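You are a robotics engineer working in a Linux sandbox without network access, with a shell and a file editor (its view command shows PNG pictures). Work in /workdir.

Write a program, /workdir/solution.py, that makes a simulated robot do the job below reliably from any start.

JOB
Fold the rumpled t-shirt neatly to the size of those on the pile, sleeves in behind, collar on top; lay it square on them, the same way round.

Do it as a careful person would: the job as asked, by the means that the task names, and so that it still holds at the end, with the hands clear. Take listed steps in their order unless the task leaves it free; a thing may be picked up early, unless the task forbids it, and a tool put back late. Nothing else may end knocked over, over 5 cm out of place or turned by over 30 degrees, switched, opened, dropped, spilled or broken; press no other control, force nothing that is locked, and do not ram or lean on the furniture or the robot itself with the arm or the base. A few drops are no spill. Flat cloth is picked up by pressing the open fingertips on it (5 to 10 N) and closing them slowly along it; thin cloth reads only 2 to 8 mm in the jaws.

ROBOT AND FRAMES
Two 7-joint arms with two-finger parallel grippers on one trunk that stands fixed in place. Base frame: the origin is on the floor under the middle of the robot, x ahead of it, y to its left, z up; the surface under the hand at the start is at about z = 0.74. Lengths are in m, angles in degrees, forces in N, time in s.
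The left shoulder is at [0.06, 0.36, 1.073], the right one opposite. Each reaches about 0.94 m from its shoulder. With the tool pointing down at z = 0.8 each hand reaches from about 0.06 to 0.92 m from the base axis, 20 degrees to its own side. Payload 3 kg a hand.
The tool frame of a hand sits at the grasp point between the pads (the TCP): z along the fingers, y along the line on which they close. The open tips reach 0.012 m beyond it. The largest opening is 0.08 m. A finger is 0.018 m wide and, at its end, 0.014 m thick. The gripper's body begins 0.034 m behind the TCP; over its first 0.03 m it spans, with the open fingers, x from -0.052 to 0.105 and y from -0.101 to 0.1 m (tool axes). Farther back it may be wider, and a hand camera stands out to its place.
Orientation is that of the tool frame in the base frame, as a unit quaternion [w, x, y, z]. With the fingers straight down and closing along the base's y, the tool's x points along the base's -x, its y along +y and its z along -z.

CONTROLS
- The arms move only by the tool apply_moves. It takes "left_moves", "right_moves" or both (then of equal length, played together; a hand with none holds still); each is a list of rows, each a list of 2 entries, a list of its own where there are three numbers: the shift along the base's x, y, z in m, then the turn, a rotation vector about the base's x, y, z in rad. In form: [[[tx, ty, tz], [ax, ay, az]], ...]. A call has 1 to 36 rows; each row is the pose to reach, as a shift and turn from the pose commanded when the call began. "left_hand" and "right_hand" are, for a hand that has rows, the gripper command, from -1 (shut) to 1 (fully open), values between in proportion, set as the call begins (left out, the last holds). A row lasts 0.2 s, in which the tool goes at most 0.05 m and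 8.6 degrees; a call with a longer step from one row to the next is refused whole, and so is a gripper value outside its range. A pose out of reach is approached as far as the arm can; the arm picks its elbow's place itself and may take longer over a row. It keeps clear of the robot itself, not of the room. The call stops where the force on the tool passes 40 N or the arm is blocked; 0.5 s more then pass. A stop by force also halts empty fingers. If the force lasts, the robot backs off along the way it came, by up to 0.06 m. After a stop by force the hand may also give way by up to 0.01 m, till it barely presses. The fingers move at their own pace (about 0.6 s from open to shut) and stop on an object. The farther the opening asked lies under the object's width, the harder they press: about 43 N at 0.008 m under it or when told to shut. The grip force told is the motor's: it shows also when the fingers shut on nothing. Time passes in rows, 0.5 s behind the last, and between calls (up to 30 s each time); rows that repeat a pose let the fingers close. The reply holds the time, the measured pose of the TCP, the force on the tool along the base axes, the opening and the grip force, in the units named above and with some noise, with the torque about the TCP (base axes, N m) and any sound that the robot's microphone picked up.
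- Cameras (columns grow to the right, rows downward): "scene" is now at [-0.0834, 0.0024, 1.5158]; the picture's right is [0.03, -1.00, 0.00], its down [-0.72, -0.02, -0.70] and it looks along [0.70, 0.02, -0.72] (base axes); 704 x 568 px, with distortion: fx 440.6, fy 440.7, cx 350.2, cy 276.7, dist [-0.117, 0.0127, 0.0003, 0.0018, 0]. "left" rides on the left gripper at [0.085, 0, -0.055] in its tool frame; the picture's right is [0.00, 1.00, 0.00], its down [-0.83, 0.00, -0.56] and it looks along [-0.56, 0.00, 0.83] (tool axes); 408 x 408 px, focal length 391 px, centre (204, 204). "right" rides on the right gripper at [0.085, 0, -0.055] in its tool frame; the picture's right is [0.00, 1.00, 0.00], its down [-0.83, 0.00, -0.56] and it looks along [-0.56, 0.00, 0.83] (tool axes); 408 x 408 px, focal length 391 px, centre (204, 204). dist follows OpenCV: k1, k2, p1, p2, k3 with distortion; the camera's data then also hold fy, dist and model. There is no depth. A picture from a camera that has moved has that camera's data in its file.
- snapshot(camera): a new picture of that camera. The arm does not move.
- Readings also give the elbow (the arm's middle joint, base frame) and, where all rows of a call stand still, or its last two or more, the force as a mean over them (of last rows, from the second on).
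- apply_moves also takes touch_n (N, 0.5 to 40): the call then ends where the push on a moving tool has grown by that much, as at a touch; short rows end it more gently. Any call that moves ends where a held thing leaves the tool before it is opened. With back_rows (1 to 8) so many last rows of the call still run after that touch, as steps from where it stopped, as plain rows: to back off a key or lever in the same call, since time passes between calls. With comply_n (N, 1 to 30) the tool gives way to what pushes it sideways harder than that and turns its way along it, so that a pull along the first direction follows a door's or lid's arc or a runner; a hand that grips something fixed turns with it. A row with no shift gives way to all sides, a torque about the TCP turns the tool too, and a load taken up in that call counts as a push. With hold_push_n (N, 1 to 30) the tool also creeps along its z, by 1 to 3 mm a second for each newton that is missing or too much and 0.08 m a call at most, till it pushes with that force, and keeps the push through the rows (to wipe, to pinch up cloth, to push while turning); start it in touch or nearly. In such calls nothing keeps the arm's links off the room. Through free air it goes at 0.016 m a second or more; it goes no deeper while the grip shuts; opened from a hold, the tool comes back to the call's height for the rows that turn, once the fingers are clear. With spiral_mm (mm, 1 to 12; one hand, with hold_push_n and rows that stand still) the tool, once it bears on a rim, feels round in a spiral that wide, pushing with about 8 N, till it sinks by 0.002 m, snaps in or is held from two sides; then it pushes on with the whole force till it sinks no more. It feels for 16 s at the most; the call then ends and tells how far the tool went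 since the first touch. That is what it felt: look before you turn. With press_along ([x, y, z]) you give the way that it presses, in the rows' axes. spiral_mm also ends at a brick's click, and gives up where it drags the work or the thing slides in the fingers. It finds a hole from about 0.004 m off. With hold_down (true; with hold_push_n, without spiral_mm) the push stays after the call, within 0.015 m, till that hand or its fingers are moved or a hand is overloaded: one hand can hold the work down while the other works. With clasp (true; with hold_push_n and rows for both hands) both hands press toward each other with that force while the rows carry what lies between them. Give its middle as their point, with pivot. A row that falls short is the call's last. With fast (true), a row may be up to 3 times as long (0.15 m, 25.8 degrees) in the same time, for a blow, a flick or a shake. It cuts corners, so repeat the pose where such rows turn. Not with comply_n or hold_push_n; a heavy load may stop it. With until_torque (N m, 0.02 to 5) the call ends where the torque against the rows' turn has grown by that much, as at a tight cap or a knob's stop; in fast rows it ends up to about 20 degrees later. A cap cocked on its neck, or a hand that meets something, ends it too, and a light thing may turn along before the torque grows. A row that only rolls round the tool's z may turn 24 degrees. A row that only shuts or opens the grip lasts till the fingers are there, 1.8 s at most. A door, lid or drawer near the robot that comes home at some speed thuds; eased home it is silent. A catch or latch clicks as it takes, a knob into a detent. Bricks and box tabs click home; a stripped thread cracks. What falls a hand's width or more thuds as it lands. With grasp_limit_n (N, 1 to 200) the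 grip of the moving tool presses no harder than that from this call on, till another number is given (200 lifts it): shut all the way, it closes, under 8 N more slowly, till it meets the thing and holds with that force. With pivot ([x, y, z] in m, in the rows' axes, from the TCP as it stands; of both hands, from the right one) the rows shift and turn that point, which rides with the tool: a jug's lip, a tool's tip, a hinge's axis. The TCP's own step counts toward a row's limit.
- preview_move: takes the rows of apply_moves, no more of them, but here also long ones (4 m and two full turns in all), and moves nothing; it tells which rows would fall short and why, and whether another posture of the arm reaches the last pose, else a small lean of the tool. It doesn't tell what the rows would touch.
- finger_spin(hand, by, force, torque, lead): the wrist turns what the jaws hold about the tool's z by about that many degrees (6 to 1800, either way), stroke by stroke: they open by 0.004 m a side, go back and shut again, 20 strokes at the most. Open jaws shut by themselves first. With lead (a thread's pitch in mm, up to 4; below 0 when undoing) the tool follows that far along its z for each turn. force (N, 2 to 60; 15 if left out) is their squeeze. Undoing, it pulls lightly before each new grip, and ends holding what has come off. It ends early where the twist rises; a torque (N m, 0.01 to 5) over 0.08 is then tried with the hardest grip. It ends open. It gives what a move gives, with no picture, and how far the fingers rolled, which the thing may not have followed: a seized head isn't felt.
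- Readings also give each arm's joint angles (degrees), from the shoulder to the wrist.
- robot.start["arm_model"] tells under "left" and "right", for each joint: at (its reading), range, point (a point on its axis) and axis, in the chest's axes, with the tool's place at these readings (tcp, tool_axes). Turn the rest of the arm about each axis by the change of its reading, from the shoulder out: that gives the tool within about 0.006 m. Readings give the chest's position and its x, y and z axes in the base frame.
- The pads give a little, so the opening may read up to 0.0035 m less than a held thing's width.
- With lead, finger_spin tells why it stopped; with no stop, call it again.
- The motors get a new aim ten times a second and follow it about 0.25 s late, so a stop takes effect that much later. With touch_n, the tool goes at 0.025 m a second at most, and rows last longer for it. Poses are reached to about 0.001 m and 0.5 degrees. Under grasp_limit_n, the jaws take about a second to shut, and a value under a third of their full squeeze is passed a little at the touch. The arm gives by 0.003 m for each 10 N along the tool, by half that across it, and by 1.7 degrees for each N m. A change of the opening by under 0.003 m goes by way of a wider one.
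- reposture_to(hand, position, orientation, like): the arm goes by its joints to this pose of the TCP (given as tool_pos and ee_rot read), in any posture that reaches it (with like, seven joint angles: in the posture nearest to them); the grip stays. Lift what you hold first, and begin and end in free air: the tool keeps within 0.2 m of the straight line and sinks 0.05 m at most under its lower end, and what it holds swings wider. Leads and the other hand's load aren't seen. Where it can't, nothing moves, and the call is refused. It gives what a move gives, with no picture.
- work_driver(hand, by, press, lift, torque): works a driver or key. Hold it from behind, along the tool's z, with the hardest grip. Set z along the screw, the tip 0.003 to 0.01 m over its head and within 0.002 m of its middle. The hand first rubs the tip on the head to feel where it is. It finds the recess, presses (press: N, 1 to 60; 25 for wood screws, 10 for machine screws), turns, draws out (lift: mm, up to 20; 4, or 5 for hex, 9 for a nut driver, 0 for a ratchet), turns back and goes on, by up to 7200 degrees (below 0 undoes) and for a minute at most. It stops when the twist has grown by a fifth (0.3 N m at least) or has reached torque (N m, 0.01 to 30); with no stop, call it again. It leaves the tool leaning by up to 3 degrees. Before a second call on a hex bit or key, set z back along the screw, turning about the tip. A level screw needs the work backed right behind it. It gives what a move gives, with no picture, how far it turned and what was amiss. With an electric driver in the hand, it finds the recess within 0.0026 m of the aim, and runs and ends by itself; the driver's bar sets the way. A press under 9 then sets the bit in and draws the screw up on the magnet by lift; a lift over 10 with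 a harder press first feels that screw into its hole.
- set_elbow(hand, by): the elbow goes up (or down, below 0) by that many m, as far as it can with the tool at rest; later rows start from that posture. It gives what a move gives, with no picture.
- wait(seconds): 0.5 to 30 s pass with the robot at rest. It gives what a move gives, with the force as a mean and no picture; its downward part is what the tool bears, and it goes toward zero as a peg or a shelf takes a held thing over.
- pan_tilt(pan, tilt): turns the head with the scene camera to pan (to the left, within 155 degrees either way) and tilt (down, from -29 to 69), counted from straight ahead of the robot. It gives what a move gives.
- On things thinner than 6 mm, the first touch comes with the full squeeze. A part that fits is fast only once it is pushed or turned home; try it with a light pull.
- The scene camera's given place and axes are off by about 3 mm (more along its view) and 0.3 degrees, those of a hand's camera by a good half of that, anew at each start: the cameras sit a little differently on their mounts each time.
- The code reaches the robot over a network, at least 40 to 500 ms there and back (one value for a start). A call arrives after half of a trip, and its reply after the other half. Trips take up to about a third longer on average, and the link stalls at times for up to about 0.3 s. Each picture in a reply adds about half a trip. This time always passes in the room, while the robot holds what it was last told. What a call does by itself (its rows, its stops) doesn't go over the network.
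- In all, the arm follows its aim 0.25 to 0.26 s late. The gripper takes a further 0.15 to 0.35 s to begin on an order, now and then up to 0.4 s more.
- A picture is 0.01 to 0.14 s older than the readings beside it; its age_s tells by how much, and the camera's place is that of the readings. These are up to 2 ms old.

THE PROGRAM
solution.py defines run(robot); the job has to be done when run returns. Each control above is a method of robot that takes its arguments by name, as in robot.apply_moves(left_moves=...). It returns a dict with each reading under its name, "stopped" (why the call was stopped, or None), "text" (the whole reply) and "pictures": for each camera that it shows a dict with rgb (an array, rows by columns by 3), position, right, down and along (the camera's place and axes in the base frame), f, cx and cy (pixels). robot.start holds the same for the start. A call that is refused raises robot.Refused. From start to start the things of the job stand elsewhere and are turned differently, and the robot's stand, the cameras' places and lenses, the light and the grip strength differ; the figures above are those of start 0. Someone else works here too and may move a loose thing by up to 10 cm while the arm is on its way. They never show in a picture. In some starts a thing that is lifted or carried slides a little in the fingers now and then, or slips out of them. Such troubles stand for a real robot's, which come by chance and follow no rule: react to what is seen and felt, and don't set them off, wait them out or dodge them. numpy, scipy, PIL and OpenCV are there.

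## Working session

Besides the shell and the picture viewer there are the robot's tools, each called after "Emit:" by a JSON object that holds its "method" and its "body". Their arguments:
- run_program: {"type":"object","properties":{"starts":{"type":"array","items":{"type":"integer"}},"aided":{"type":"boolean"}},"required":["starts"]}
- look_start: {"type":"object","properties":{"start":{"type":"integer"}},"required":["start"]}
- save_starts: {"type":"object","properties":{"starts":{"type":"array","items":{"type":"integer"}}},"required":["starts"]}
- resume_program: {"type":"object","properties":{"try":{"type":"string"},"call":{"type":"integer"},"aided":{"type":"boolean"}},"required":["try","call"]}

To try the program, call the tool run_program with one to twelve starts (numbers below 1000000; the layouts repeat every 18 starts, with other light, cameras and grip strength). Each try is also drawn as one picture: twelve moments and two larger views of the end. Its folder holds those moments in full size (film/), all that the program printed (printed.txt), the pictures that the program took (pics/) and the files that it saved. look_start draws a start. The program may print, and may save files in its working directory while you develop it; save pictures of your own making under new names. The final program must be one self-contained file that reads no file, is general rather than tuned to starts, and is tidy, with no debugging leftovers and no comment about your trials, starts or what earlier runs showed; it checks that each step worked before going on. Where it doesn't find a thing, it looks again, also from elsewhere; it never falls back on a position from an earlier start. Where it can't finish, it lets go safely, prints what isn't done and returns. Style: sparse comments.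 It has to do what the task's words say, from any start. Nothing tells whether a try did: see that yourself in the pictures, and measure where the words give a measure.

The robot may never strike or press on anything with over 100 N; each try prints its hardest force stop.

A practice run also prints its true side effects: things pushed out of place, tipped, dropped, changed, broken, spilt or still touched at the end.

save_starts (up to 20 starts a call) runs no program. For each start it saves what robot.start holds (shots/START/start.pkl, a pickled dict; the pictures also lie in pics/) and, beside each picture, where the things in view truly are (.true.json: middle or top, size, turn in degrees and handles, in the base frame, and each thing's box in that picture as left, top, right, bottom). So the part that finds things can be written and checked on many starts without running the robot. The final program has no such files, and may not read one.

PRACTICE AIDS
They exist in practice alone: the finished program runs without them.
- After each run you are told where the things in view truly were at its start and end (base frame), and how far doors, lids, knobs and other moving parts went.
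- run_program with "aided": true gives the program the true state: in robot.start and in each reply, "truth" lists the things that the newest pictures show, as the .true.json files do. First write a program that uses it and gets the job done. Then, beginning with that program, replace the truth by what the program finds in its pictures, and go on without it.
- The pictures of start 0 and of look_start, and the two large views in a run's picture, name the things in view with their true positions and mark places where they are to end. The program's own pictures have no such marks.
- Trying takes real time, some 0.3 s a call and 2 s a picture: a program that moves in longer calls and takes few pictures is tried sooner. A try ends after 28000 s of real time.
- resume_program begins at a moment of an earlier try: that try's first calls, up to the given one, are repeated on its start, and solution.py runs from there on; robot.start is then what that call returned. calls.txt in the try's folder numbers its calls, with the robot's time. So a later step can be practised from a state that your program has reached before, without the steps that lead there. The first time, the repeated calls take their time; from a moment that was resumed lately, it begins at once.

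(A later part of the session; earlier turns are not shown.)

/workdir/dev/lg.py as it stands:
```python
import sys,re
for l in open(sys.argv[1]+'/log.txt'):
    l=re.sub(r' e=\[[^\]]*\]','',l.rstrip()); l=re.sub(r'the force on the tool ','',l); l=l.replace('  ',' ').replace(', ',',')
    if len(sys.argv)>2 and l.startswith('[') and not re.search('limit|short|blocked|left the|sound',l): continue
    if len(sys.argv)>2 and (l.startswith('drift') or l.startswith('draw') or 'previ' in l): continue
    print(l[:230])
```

View /workdir/pics/b.png

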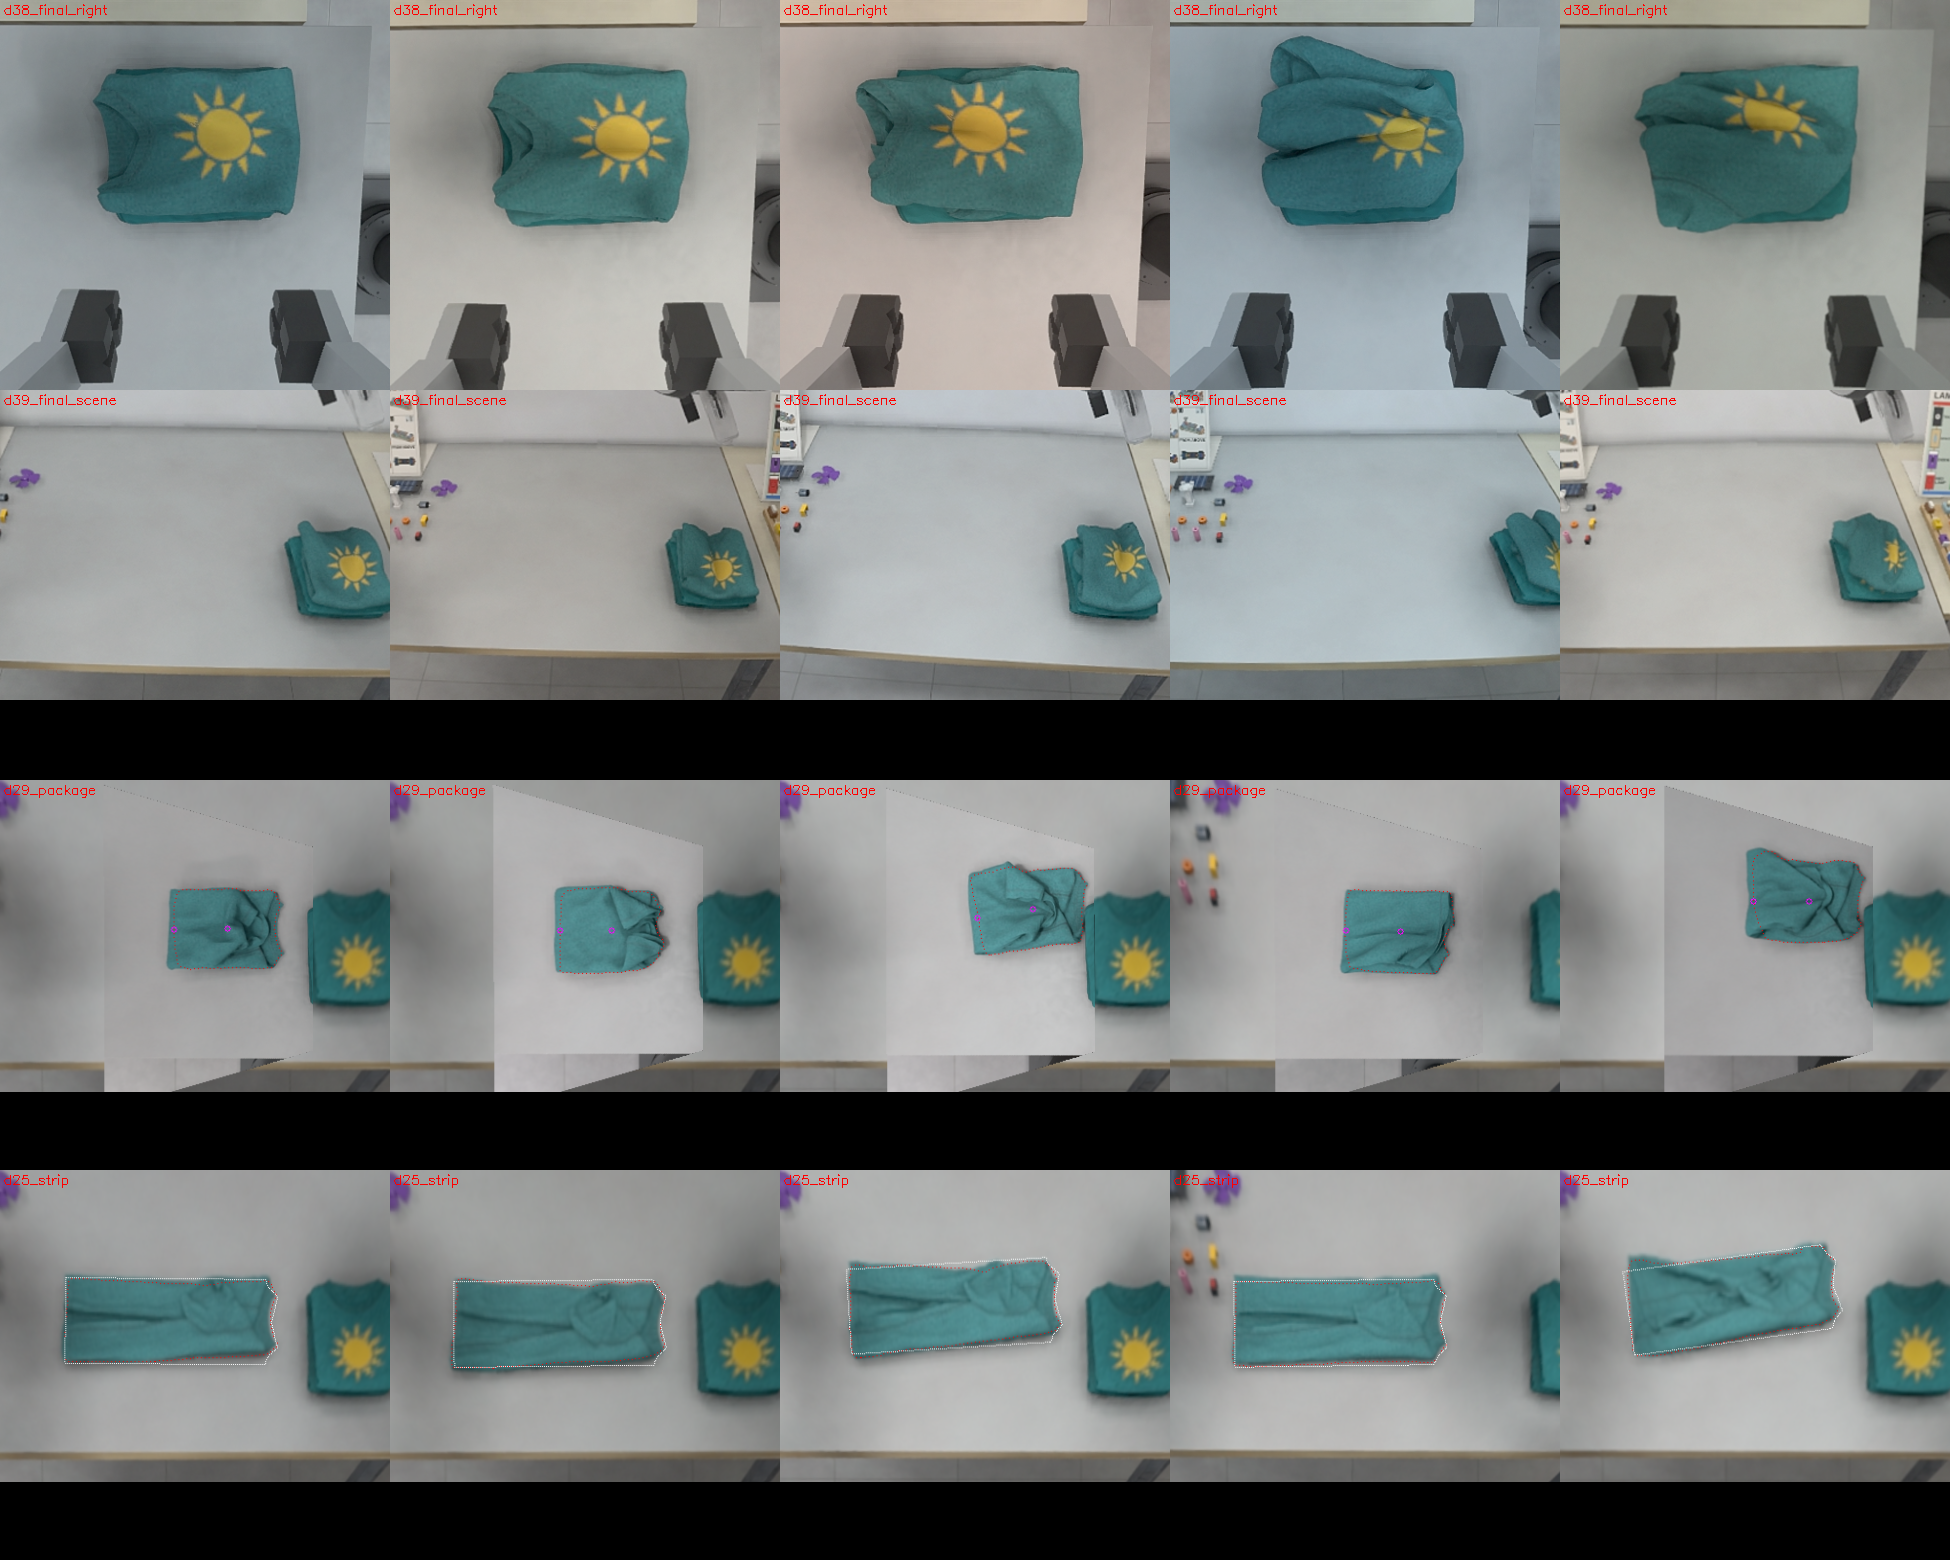

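```bash
cd /workdir && ls && ls dev && wc -l dev/*.py && cat dev/p1_core.py
```

```text
__pycache__
dev
pics
runs
shots
solution.py
start0
base.py
build.sh
e1.py
e2.py
e3.py
e4.py
e5.py
e6.py
lg.py
mock.py
mont.py
p1_core.py
p2_arms.py
p3_job.py
p9_debug.py
show.sh
sum.sh
util.py
x1.py
   95 dev/base.py
   21 dev/e1.py
   21 dev/e2.py
   30 dev/e3.py
   16 dev/e4.py
   31 dev/e5.py
   27 dev/e6.py
    6 dev/lg.py
  100 dev/mock.py
   11 dev/mont.py
  296 dev/p1_core.py
  174 dev/p2_arms.py
  476 dev/p3_job.py
   79 dev/p9_debug.py
   39 dev/util.py
   32 dev/x1.py
 1454 total
"""Spread a rumpled t-shirt, fold it to the size of the pile and lay it on the pile.

Points and directions on the table are complex numbers x + iy in the base frame.
"""
import functools
import itertools

import cv2
import numpy as np
from scipy import ndimage
from scipy.spatial import cKDTree
from scipy.spatial.transform import Rotation

HANDS = ("left", "right")
SIDE = {"left": 1, "right": -1}
OTHER = {"left": "right", "right": "left"}
SHOULDER = {h: np.array([0.06, 0.36 * SIDE[h], 1.073]) for h in HANDS}
TABLE_Z = 0.742
TIP = 0.012
ARM_SPAN = 0.705

CELL = 0.002
ORIGIN = 0.15 - 0.85j
GRID = ORIGIN + CELL * (np.arange(500)[:, None] + 1j * np.arange(950))


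class Trouble(Exception):
    """A step did not work; the job goes on from a fresh look."""


def unit(z):
    return z / (np.abs(z) + 1e-12)


def dot(a, b):
    return (a * np.conj(b)).real


def xyz(p, z):
    return np.array([p.real, p.imag, z])


def flat(p):
    return complex(p[0], p[1])


def pairs(z):
    return np.stack([np.real(z), np.imag(z)], -1)


def heading(z):
    return float(np.degrees(np.angle(z)))


def toward(degrees):
    return np.exp(1j * np.radians(degrees))


# ---------------------------------------------------------------- pictures

def project(cam, points):
    """Pixel columns and rows of base-frame points, and their depth."""
    p = points - cam["position"]
    depth = p @ cam["along"]
    x, y = (p @ cam[axis] / np.maximum(depth, 1e-3) for axis in ("right", "down"))
    k1, k2, p1, p2, k3 = cam.get("dist", np.zeros(5))
    r = np.minimum(x * x + y * y, 2.0)
    s = 1 + k1 * r + k2 * r ** 2 + k3 * r ** 3
    u = cam["f"] * (x * s + 2 * p1 * x * y + p2 * (r + 2 * x * x)) + cam["cx"]
    v = cam.get("fy", cam["f"]) * (y * s + p1 * (r + 2 * y * y) + 2 * p2 * x * y) + cam["cy"]
    return u, v, depth


def grey_balance(rgb):
    """Channel gains that make the room's grey surfaces neutral."""
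    p = rgb.reshape(-1, 3)[::7].astype(np.float32)
    top = p.max(1)
    p = p[(top > 60) & (top < 245) & (top - p.min(1) < 0.25 * top)]
    return 1 / np.median(p / p.mean(1, keepdims=True), 0) if len(p) > 500 else np.ones(3)


def colours(rgb):
    """Where the shirts' teal and their print's yellow show."""
    r, g, b = np.moveaxis(rgb + 2, -1, 0)
    teal = (g - r > 0.15 * (g + r)) & (np.abs(g - b) < 0.1 * (g + b)) & (g - r > 8)
    yellow = (g - b > 0.15 * (g + b)) & (r > 0.6 * g) & (g > 0.65 * r) & (g > 45)
    return teal, yellow


def sample(cam, points):
    """The picture's colours at a grid of points, and which of them it shows."""
    u, v, _ = project(cam, points)
    u, v = u.astype(np.float32), v.astype(np.float32)
    return cv2.remap(cam["rgb"], u, v, cv2.INTER_LINEAR), cv2.remap(cam["usable"], u, v, cv2.INTER_NEAREST) > 0


class View:
    """A picture laid on the level plane at height z, as maps over GRID."""

    def __init__(self, cam, z=TABLE_Z + 0.004):
        self.cam = cam
        self.rgb, self.seen = sample(cam, np.dstack([GRID.real, GRID.imag, np.full(GRID.shape, z)]))
        teal, yellow = colours(self.rgb)
        self.teal = teal & self.seen
        self.print = set_in(yellow & self.seen, self.teal)
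        self.cloth = solid(self.teal | self.print)


def set_in(spots, ground):
    """Those spots whose rim lies largely on the ground."""
    count, labels = cv2.connectedComponents(spots.astype(np.uint8))
    rim = cv2.dilate(labels.astype(np.float32), np.ones((5, 5))).astype(int) * ~spots
    share = np.bincount(rim[ground], minlength=count) / np.maximum(np.bincount(rim.ravel(), minlength=count), 1)
    return spots & (share > 0.35)[labels]


def disc(radius):
    n = 2 * int(round(radius / CELL)) + 1
    return cv2.getStructuringElement(cv2.MORPH_ELLIPSE, (n, n))


def grow(mask, by):
    op = cv2.dilate if by > 0 else cv2.erode
    return op(mask.astype(np.uint8), disc(abs(by))) > 0


def solid(mask):
    """The mask without specks, cracks and holes."""
    mask = cv2.morphologyEx(mask.astype(np.uint8), cv2.MORPH_CLOSE, disc(0.002))
    rims, _ = cv2.findContours(mask, cv2.RETR_EXTERNAL, cv2.CHAIN_APPROX_SIMPLE)
    cv2.drawContours(mask, rims, -1, 1, -1)
    return cv2.morphologyEx(mask, cv2.MORPH_OPEN, disc(0.002)) > 0


def blobs(mask, least):
    """Connected parts of at least that area, the largest first."""
    _, labels, stats, _ = cv2.connectedComponentsWithStats(mask.astype(np.uint8))
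    sizes = stats[1:, cv2.CC_STAT_AREA] * CELL ** 2
    return [labels == i + 1 for i in np.argsort(-sizes) if sizes[i] >= least]


def area(mask):
    return np.count_nonzero(mask) * CELL ** 2


def cells(points):
    c = (np.asarray(points) - ORIGIN) / CELL
    return (np.clip(np.round(c.real).astype(int), 0, GRID.shape[0] - 1),
            np.clip(np.round(c.imag).astype(int), 0, GRID.shape[1] - 1))


def paint(polygon):
    mask = np.zeros(GRID.shape, np.uint8)
    corners = np.round(pairs((polygon - ORIGIN) / CELL)[:, ::-1] * 8).astype(np.int32)
    return cv2.fillPoly(mask, [corners], 1, shift=3) > 0


def overlap(a, b):
    return np.count_nonzero(a & b) / max(np.count_nonzero(a | b), 1)


class Outline:
    """A closed line, evenly sampled anticlockwise, with outward normals."""
    STEP = 0.004

    def __init__(self, polygon):
        if np.sum((np.conj(polygon) * np.roll(polygon, -1)).imag) < 0:
            polygon = polygon[::-1]
        ring = np.append(polygon, polygon[0])
        s = np.append(0, np.cumsum(np.abs(np.diff(ring))))
        self.points = np.interp(np.arange(0, s[-1], self.STEP), s, ring)
        self.normals = -1j * unit(np.roll(self.points, -2) - np.roll(self.points, 2))

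    @classmethod
    def of(cls, mask):
        rims, _ = cv2.findContours(mask.astype(np.uint8), cv2.RETR_EXTERNAL, cv2.CHAIN_APPROX_NONE)
        rim = max(rims, key=len)[:, 0].astype(float)
        rim = ndimage.gaussian_filter1d(rim, 1.0, axis=0, mode="wrap")
        return cls(ORIGIN + CELL * (rim[:, 1] + 1j * rim[:, 0]))

    def corners(self, least=40):
        """(point, inward direction, degrees that the line turns) for each convex corner."""
        back = unit(np.roll(self.points, 7) - self.points)
        ahead = unit(np.roll(self.points, -7) - self.points)
        turn = np.degrees(np.angle(ahead / -back))
        peaks = (turn >= least) & (turn == ndimage.maximum_filter1d(turn, 11, mode="wrap"))
        return [(self.points[i], unit(back[i] + ahead[i]), turn[i]) for i in np.flatnonzero(peaks)]


# ---------------------------------------------------------------- the shirt's cut

# From the middle of the hem: real part toward the collar, imaginary part to one side.
CUT = {"hem": 0.157j, "armpit": 0.25 + 0.157j, "cuff": 0.237 + 0.19j, "sleeve": 0.31 + 0.241j,
       "shoulder": 0.385 + 0.14j, "yoke": 0.417 + 0.07j, "neck": 0.435 + 0.053j}
NAPE = 0.423
LENGTH = CUT["neck"].real
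CHEST = 0.29


def mirrored(z, side):
    return z if side > 0 else np.conj(z)


class Shape:
    """The shirt's outline in its own axes, lying flat or with parts folded in."""

    def __init__(self, points):
        self.points, self.line = points, Outline(points)
        self.centre = self.line.points.mean()
        self.tree = cKDTree(np.hstack([pairs(self.line.points), 0.03 * pairs(self.line.normals)]))

    def folded(self, outward, at):
        kept = []
        for a, b in zip(self.points, np.roll(self.points, -1)):
            da, db = dot(a, outward) - at, dot(b, outward) - at
            if da <= 0:
                kept.append(a)
            if da * db < 0:
                kept.append(a + (b - a) * da / (da - db))
        return Shape(np.array(kept))

    def sides_in(self, half_width, sides=(1, -1)):
        return functools.reduce(lambda shape, side: shape.folded(1j * side, half_width), sides, self)


FLAT = Shape(np.array([*CUT.values(), NAPE, *np.conj(list(CUT.values()))[::-1]]))
BODY_PANEL = FLAT.sides_in(CUT["hem"].imag)


class Layout:
    """A shape set on the table so that it explains as much as it can of an outline."""

    def __init__(self, mask, shape=FLAT, roughly=None):
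        self.mask, self.shape, self.line = mask, shape, Outline.of(mask)
        fits = [self.refine(*guess) for guess in self.guesses(roughly)]
        self.score, self.origin, self.axis = max(fits, key=lambda f: f[0])
        self.match = overlap(mask, paint(self.place(shape.points)))
        self.corners = self.line.corners()

    def place(self, z):
        return self.origin + self.axis * z

    def local(self, z):
        return (z - self.origin) / self.axis

    def guesses(self, roughly):
        p, n = self.line.points[::2], self.line.normals[::2]
        q, m = self.shape.line.points[::2] - self.shape.centre, self.shape.line.normals[::2]
        centre, found = p.mean(), []
        for axis in toward(np.arange(0, 360, 6)):
            if roughly is None or dot(axis, roughly) > 0.75:
                i, j = np.nonzero(dot(n[:, None], m * axis) > 0.98)
                votes = (p[i] - q[j] * axis - centre) / 0.01
                hist = np.histogram2d(votes.real, votes.imag, 61, [[-30.5, 30.5]] * 2)[0]
                hist = ndimage.gaussian_filter(hist, 0.9)
                a, b = np.unravel_index(hist.argmax(), hist.shape)
                found.append((hist.max(), centre + 0.01 * complex(a - 30, b - 30) - self.shape.centre * axis, axis))
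        return [f[1:] for f in sorted(found, key=lambda f: -f[0])[:24]]

    def matches(self, origin, axis):
        z = (self.line.points[::2] - origin) / axis
        gap, j = self.shape.tree.query(np.hstack([pairs(z), 0.03 * pairs(self.line.normals[::2] / axis)]))
        return z, self.shape.line.points[j], self.shape.line.normals[j], gap

    def refine(self, origin, axis):
        centre = self.shape.centre
        for width in (0.025, 0.02, 0.015, 0.012, 0.01, 0.01):
            z, q, m, gap = self.matches(origin, axis)
            w = np.exp(-0.5 * (gap / width) ** 2)
            rows = np.stack([m.real, m.imag, dot(1j * (q - centre), m)], 1)
            step = np.linalg.solve(rows.T @ (rows * w[:, None]) + np.diag([0.5, 0.5, 0.02]), rows.T @ (w * dot(z - q, m)))
            origin += axis * (complex(step[0], step[1]) - 1j * centre * step[2])
            axis *= np.exp(1j * step[2])
        ring = pairs(self.shape.points).astype(np.float32)
        beyond = np.array([cv2.pointPolygonTest(ring, (c.real, c.imag), True) for c in z]) < -0.02
        return 2 * Outline.STEP * (w.sum() - 0.5 * beyond.sum()), origin, axis

    def corner(self, name, side, within=0.03):
        """The outline's corner at that point of the pattern, if it shows."""
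        z, points = mirrored(CUT[name], side), FLAT.points
        i = int(np.argmin(np.abs(points - z)))
        inward = self.axis * unit(unit(points[i - 1] - z) + unit(points[(i + 1) % len(points)] - z))
        near = [c[0] for c in self.corners if abs(c[0] - self.place(z)) < within and dot(c[1], inward) > 0.75]
        return min(near, key=lambda c: abs(c - self.place(z)), default=None)

    def rim(self, z, outward):
        """Where the cloth ends, going from a point in a direction, both in the shirt's axes."""
        ray = self.place(z + outward * np.arange(0, 0.5, 0.001))
        return ray[max(np.argmin(self.mask[cells(ray)]) - 1, 0)]

    def covers(self, shape):
        region = paint(self.place(shape.points))
        return area(region & grow(self.mask, 0.006)) / area(region)

    def excess(self, by=0.012):
        return area(self.mask & ~grow(paint(self.place(self.shape.points)), by))
```

```bash
cd /workdir && cat dev/p2_arms.py && cat dev/p9_debug.py && cat dev/build.sh dev/sum.sh
```

```text
# ---------------------------------------------------------------- arms

DOWN = Rotation.from_quat([0, 1, 0, 0])
BODY = np.array([[x, y, z] for x in np.linspace(-0.052, 0.105, 9) for y in np.linspace(-0.101, 0.101, 11)
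                 for z in (-0.034, -0.064, -0.1)])
CAMERA = np.array([0.085, 0, -0.055])
SIGHT = np.array([-0.454, 0, 0.891])


class Pose:
    """A hand's place, the heading that its camera faces, and the fingers' lean from straight down (degrees)."""

    def __init__(self, p, z, yaw, lean=0j):
        self.p, self.z, self.yaw, self.lean = complex(p), float(z), float(yaw), complex(lean)

    def but(self, **changes):
        return Pose(**{**vars(self), **changes})

    def blend(self, other, s):
        return Pose(**{k: v + s * (getattr(other, k) - v) for k, v in vars(self).items()})

    @property
    def position(self):
        return xyz(self.p, self.z)

    @property
    def rotation(self):
        return tilt(self.lean) * Rotation.from_euler("z", self.yaw, degrees=True) * DOWN

    def body(self):
        return self.position + self.rotation.apply(BODY)


def tilt(lean):
    return Rotation.from_rotvec(xyz(-1j * lean, 0), degrees=True)


def wrist_yaw(hand, yaw):
    """The same heading, counted within the turn that this wrist can make."""
    middle = -70 * SIDE[hand]
    return (yaw - middle + 180) % 360 - 180 + middle


def span(hand, pose):
    """How far the wrist has to be from the shoulder."""
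    fingers = tilt(pose.lean).apply([0, 0, -1])
    v = pose.position - 0.207 * fingers - SHOULDER[hand]
    along = v @ fingers
    return float(np.hypot(along, np.linalg.norm(v - along * fingers) - 0.088))


def leaning(hand, pose, margin=0.015):
    """The pose with as much more lean away from the shoulder as the reach asks and the table allows."""
    away, best = unit(pose.p - flat(SHOULDER[hand])), pose
    for more in range(3, 66, 3):
        trial = pose.but(lean=pose.lean + more * away)
        if span(hand, best) <= ARM_SPAN - margin or trial.body()[:, 2].min() < TABLE_Z + 0.012:
            break
        best = trial
    return best


def hand_gap(a, b):
    return float(cKDTree(a.body()).query(b.body())[0].min())


class Arms:
    def __init__(self, robot):
        self.robot, self.now = robot, robot.start
        self.gains = {name: grey_balance(cam["rgb"]) for name, cam in robot.start["pictures"].items()}
        self.shut = set()

    def call(self, name, **args):
        try:
            reply = getattr(self.robot, name)(**args)
        except self.robot.Refused as why:
            raise Trouble(f"{name} was refused: {why}")
        if "left_tool_pos" in reply:
            self.now = reply
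        return reply

    def position(self, hand):
        return np.array(self.now[hand + "_tool_pos"], float)

    def rotation(self, hand):
        return Rotation.from_quat(np.roll(self.now[hand + "_ee_rot"], -1))

    def pose(self, hand):
        rotation, position = self.rotation(hand), self.position(hand)
        fingers = rotation.apply([0, 0, 1])
        lean = unit(flat(fingers)) * np.degrees(np.arccos(np.clip(-fingers[2], -1, 1)))
        yaw = heading(flat((tilt(lean).inv() * rotation).apply([-1, 0, 0])))
        return Pose(flat(position), position[2], wrist_yaw(hand, yaw), lean)

    def holds(self, hand):
        return hand in self.shut and self.now[hand + "_grip_width"] > 0.0005

    def push(self, hand):
        return self.now[hand + "_wrist_force"][2]

    def picture(self, name):
        cam = dict(self.call("snapshot", camera=name)["pictures"][name])
        gain = self.gains.setdefault(name, grey_balance(cam["rgb"]))
        cam["rgb"] = cv2.GaussianBlur((cam["rgb"] * gain).astype(np.float32), (0, 0), 0.6)
        usable = np.ones(cam["rgb"].shape[:2], np.uint8)
        if name in HANDS:
            usable[int(0.72 * len(usable)):] = 0
        for hand in HANDS:
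            if hand != name:
                self.blot_out(hand, cam, usable)
        cam["usable"] = usable
        return cam

    def blot_out(self, hand, cam, usable):
        """Mark where this arm may hide the table in a picture."""
        tcp, rotation = self.position(hand), self.rotation(hand)
        joints = [SHOULDER[hand] - [0, 0, 0.3], SHOULDER[hand], np.array(self.now[hand + "_elbow"]),
                  tcp + rotation.apply([0, 0, -0.21]), tcp + rotation.apply([0, 0, -0.13])]
        balls = [(a + s * (b - a), 0.085) for a, b in zip(joints, joints[1:]) for s in np.linspace(0, 1, 10)]
        balls += [(tcp + rotation.apply([0, y, -0.065]), 0.04) for y in np.linspace(-0.08, 0.08, 5)]
        balls += [(tcp + rotation.apply(CAMERA), 0.025), (tcp + rotation.apply([0, 0, -0.015]), 0.022)]
        for centre, radius in balls:
            u, v, depth = project(cam, centre)
            if depth > 0.15 and depth > 0.6 * np.linalg.norm(centre - cam["position"]):
                cv2.circle(usable, (int(u), int(v)), int(cam["f"] * radius / depth), 0, -1)

    def rows(self, route, step):
        """Short steps through a list of stops, each a pose for every hand that moves."""
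        here, rows = {h: self.pose(h) for h in route[0]}, []
        for stop in route:
            count = max(max(np.linalg.norm(stop[h].position - here[h].position) / step,
                            np.hypot(stop[h].yaw - here[h].yaw, abs(stop[h].lean - here[h].lean)) / 7.8) for h in here)
            count = max(1, int(np.ceil(count)))
            rows += [{h: here[h].blend(stop[h], (k + 1) / count) for h in here} for k in range(count)]
            here = stop
        return rows

    def shifts(self, rows):
        return {h + "_moves": [[(row[h].position - self.position(h)).tolist(),
                                (row[h].rotation * self.rotation(h).inv()).as_rotvec().tolist()] for row in rows]
                for h in rows[0]}

    def grips(self, opening):
        for hand, width in opening.items():
            (self.shut.add if width == 0 else self.shut.discard)(hand)
        return {h + "_hand": width / 0.04 - 1 for h, width in opening.items()}

    def move(self, *route, step=0.045, opening=None, slack=0.015, **options):
        """Go through the stops; raise Trouble on a lost hold, a blow or a pose not reached."""
        rows = self.rows(route, step)
        grips = self.grips(opening or {})
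        held = [h for h in HANDS if self.holds(h)]
        for i in range(0, len(rows), 33):
            part = rows[i:i + 33]
            reply = self.call("apply_moves", **self.shifts(part), **grips, **options)
            if not all(self.holds(h) for h in held):
                raise Trouble("the cloth slipped out of a hand")
            if reply["stopped"] and "touch_n" in options:
                return False
            short = max(np.linalg.norm(pose.position - self.position(h)) for h, pose in part[-1].items())
            if short > slack:
                raise Trouble(f"a move ended {short:.3f} m short ({reply['stopped'] or 'out of reach'})")
        return True

    def can(self, *route):
        rows = self.rows(route, 0.1)
        rows = rows[::-1][::len(rows) // 36 + 1][::-1]
        return "fall short" not in self.call("preview_move", **self.shifts(rows))["text"]

    def stand(self, hands, rows, opening=None, **options):
        still = {h + "_moves": [[[0, 0, 0], [0, 0, 0]]] * rows for h in hands}
        self.call("apply_moves", **still, **self.grips(opening or {}), **options)


# ---- development only
import time as _time
_count = [0, 0]


def _short(x):
    if isinstance(x, (list, tuple)):
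        return "[" + ",".join(str(_short(y)) for y in x) + "]"
    return np.round(x, 3) if isinstance(x, (complex, float)) else x


def note(*a):
    with open("log.txt", "a") as f:
        print(*[_short(x) for x in a], file=f)


import os as _os, random as _random
_rng = _random.Random(_os.urandom(8))
_picks = {}


def pick(name, *values):
    if name not in _picks:
        _picks[name] = _rng.choice(values)
        note("pick", name, _picks[name])
    return _picks[name]


def peek(job, tag, *cameras):
    for name in cameras or ("scene",):
        cam = job.arms.call("snapshot", camera=name)["pictures"][name]
        _count[1] += 1
        im = cam["rgb"][:, :, ::-1]
        if name == "scene":
            u, v, _ = project(cam, np.array([job.edge + 0.2, job.middle - 0.08, 0.85]))
            u, v = int(np.clip(u, 170, 704 - 170)), int(np.clip(v, 135, 568 - 135))
            im = im[v - 135:v + 135, u - 170:u + 170]
        cv2.imwrite(f"d{_count[1]:02d}_{tag}_{name}.png", (255 * (im / 255) ** 0.7).astype(np.uint8))


def draw(job, tag, points=(), layout=None, lines=()):
    _count[1] += 1
    rgb = job.views[0].rgb.copy()
    for v in job.views[1:]:
        if area(v.seen & job.shirt) > 0.93 * area(job.shirt):
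            rgb[v.seen] = v.rgb[v.seen]
    im = (255 * (rgb[:, :, ::-1].clip(0, 255) / 255) ** 0.75).astype(np.uint8).copy()
    im[cells(Outline.of(job.shirt).points[::2])] = (0, 0, 255)
    if layout is not None:
        im[cells(layout.place(layout.shape.line.points))] = (255, 255, 255)
    for l in lines:
        im[cells(Outline(np.array(l)).points)] = (255, 0, 0)
    for p in points:
        i, j = cells(p)
        cv2.circle(im, (int(j), int(i)), 3, (255, 0, 255), 1)
    i, j = cells(complex(job.edge, job.middle))
    im = im[max(i - 30, 0):i + 290, max(j - 225, 0):j + 175][::-1, ::-1]
    cv2.imwrite(f"d{_count[1]:02d}_{tag}.png", im)
    np.savez_compressed(f"d{_count[1]:02d}_{tag}.npz", shirt=job.shirt, print=job.print, edge=job.edge, middle=job.middle)
    note("draw", _count[1], tag, "after call", _count[0])


_plain = Arms.call


def _logged(self, name, **args):
    t = _time.time()
    r = _plain(self, name, **args)
    _count[0] += 1
    if name != "snapshot":
        extra = [l[:200] for l in r["text"].splitlines() if "short" in l or "sound" in l]
        note(f"[{_count[0]}] {name[:5]} t={r.get('clock')} real={_time.time() - t:.0f} {(r.get('stopped') or '')[:70]} {extra or ''}",
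             *[f"{h[0]}:{np.round(self.position(h), 3).tolist()} w={self.now[h + '_grip_width'] * 1000:.1f} F={self.now[h + '_wrist_force']} e={np.round(self.now[h + '_elbow'], 2).tolist()}" for h in HANDS])
    return r


Arms.call = _logged
#!/bin/bash
cd /workdir; cat dev/p1_core.py dev/p2_arms.py dev/p3_job.py dev/p9_debug.py "$@" > solution.py; python3 -m py_compile solution.py
#!/bin/bash
# sum.sh RUN [pattern]
for d in $(ls -d /workdir/runs/$1_start* | sort -V); do echo "== ${d##*/}"; python3 /workdir/dev/lg.py $d 1 | grep -Ev "${2:-^room|^lay |^layout|^pick|^hang}" | sed -E 's/ real=[0-9]+//; s/ F=\[[^]]*\]//g' | cut -c1-170; done
```

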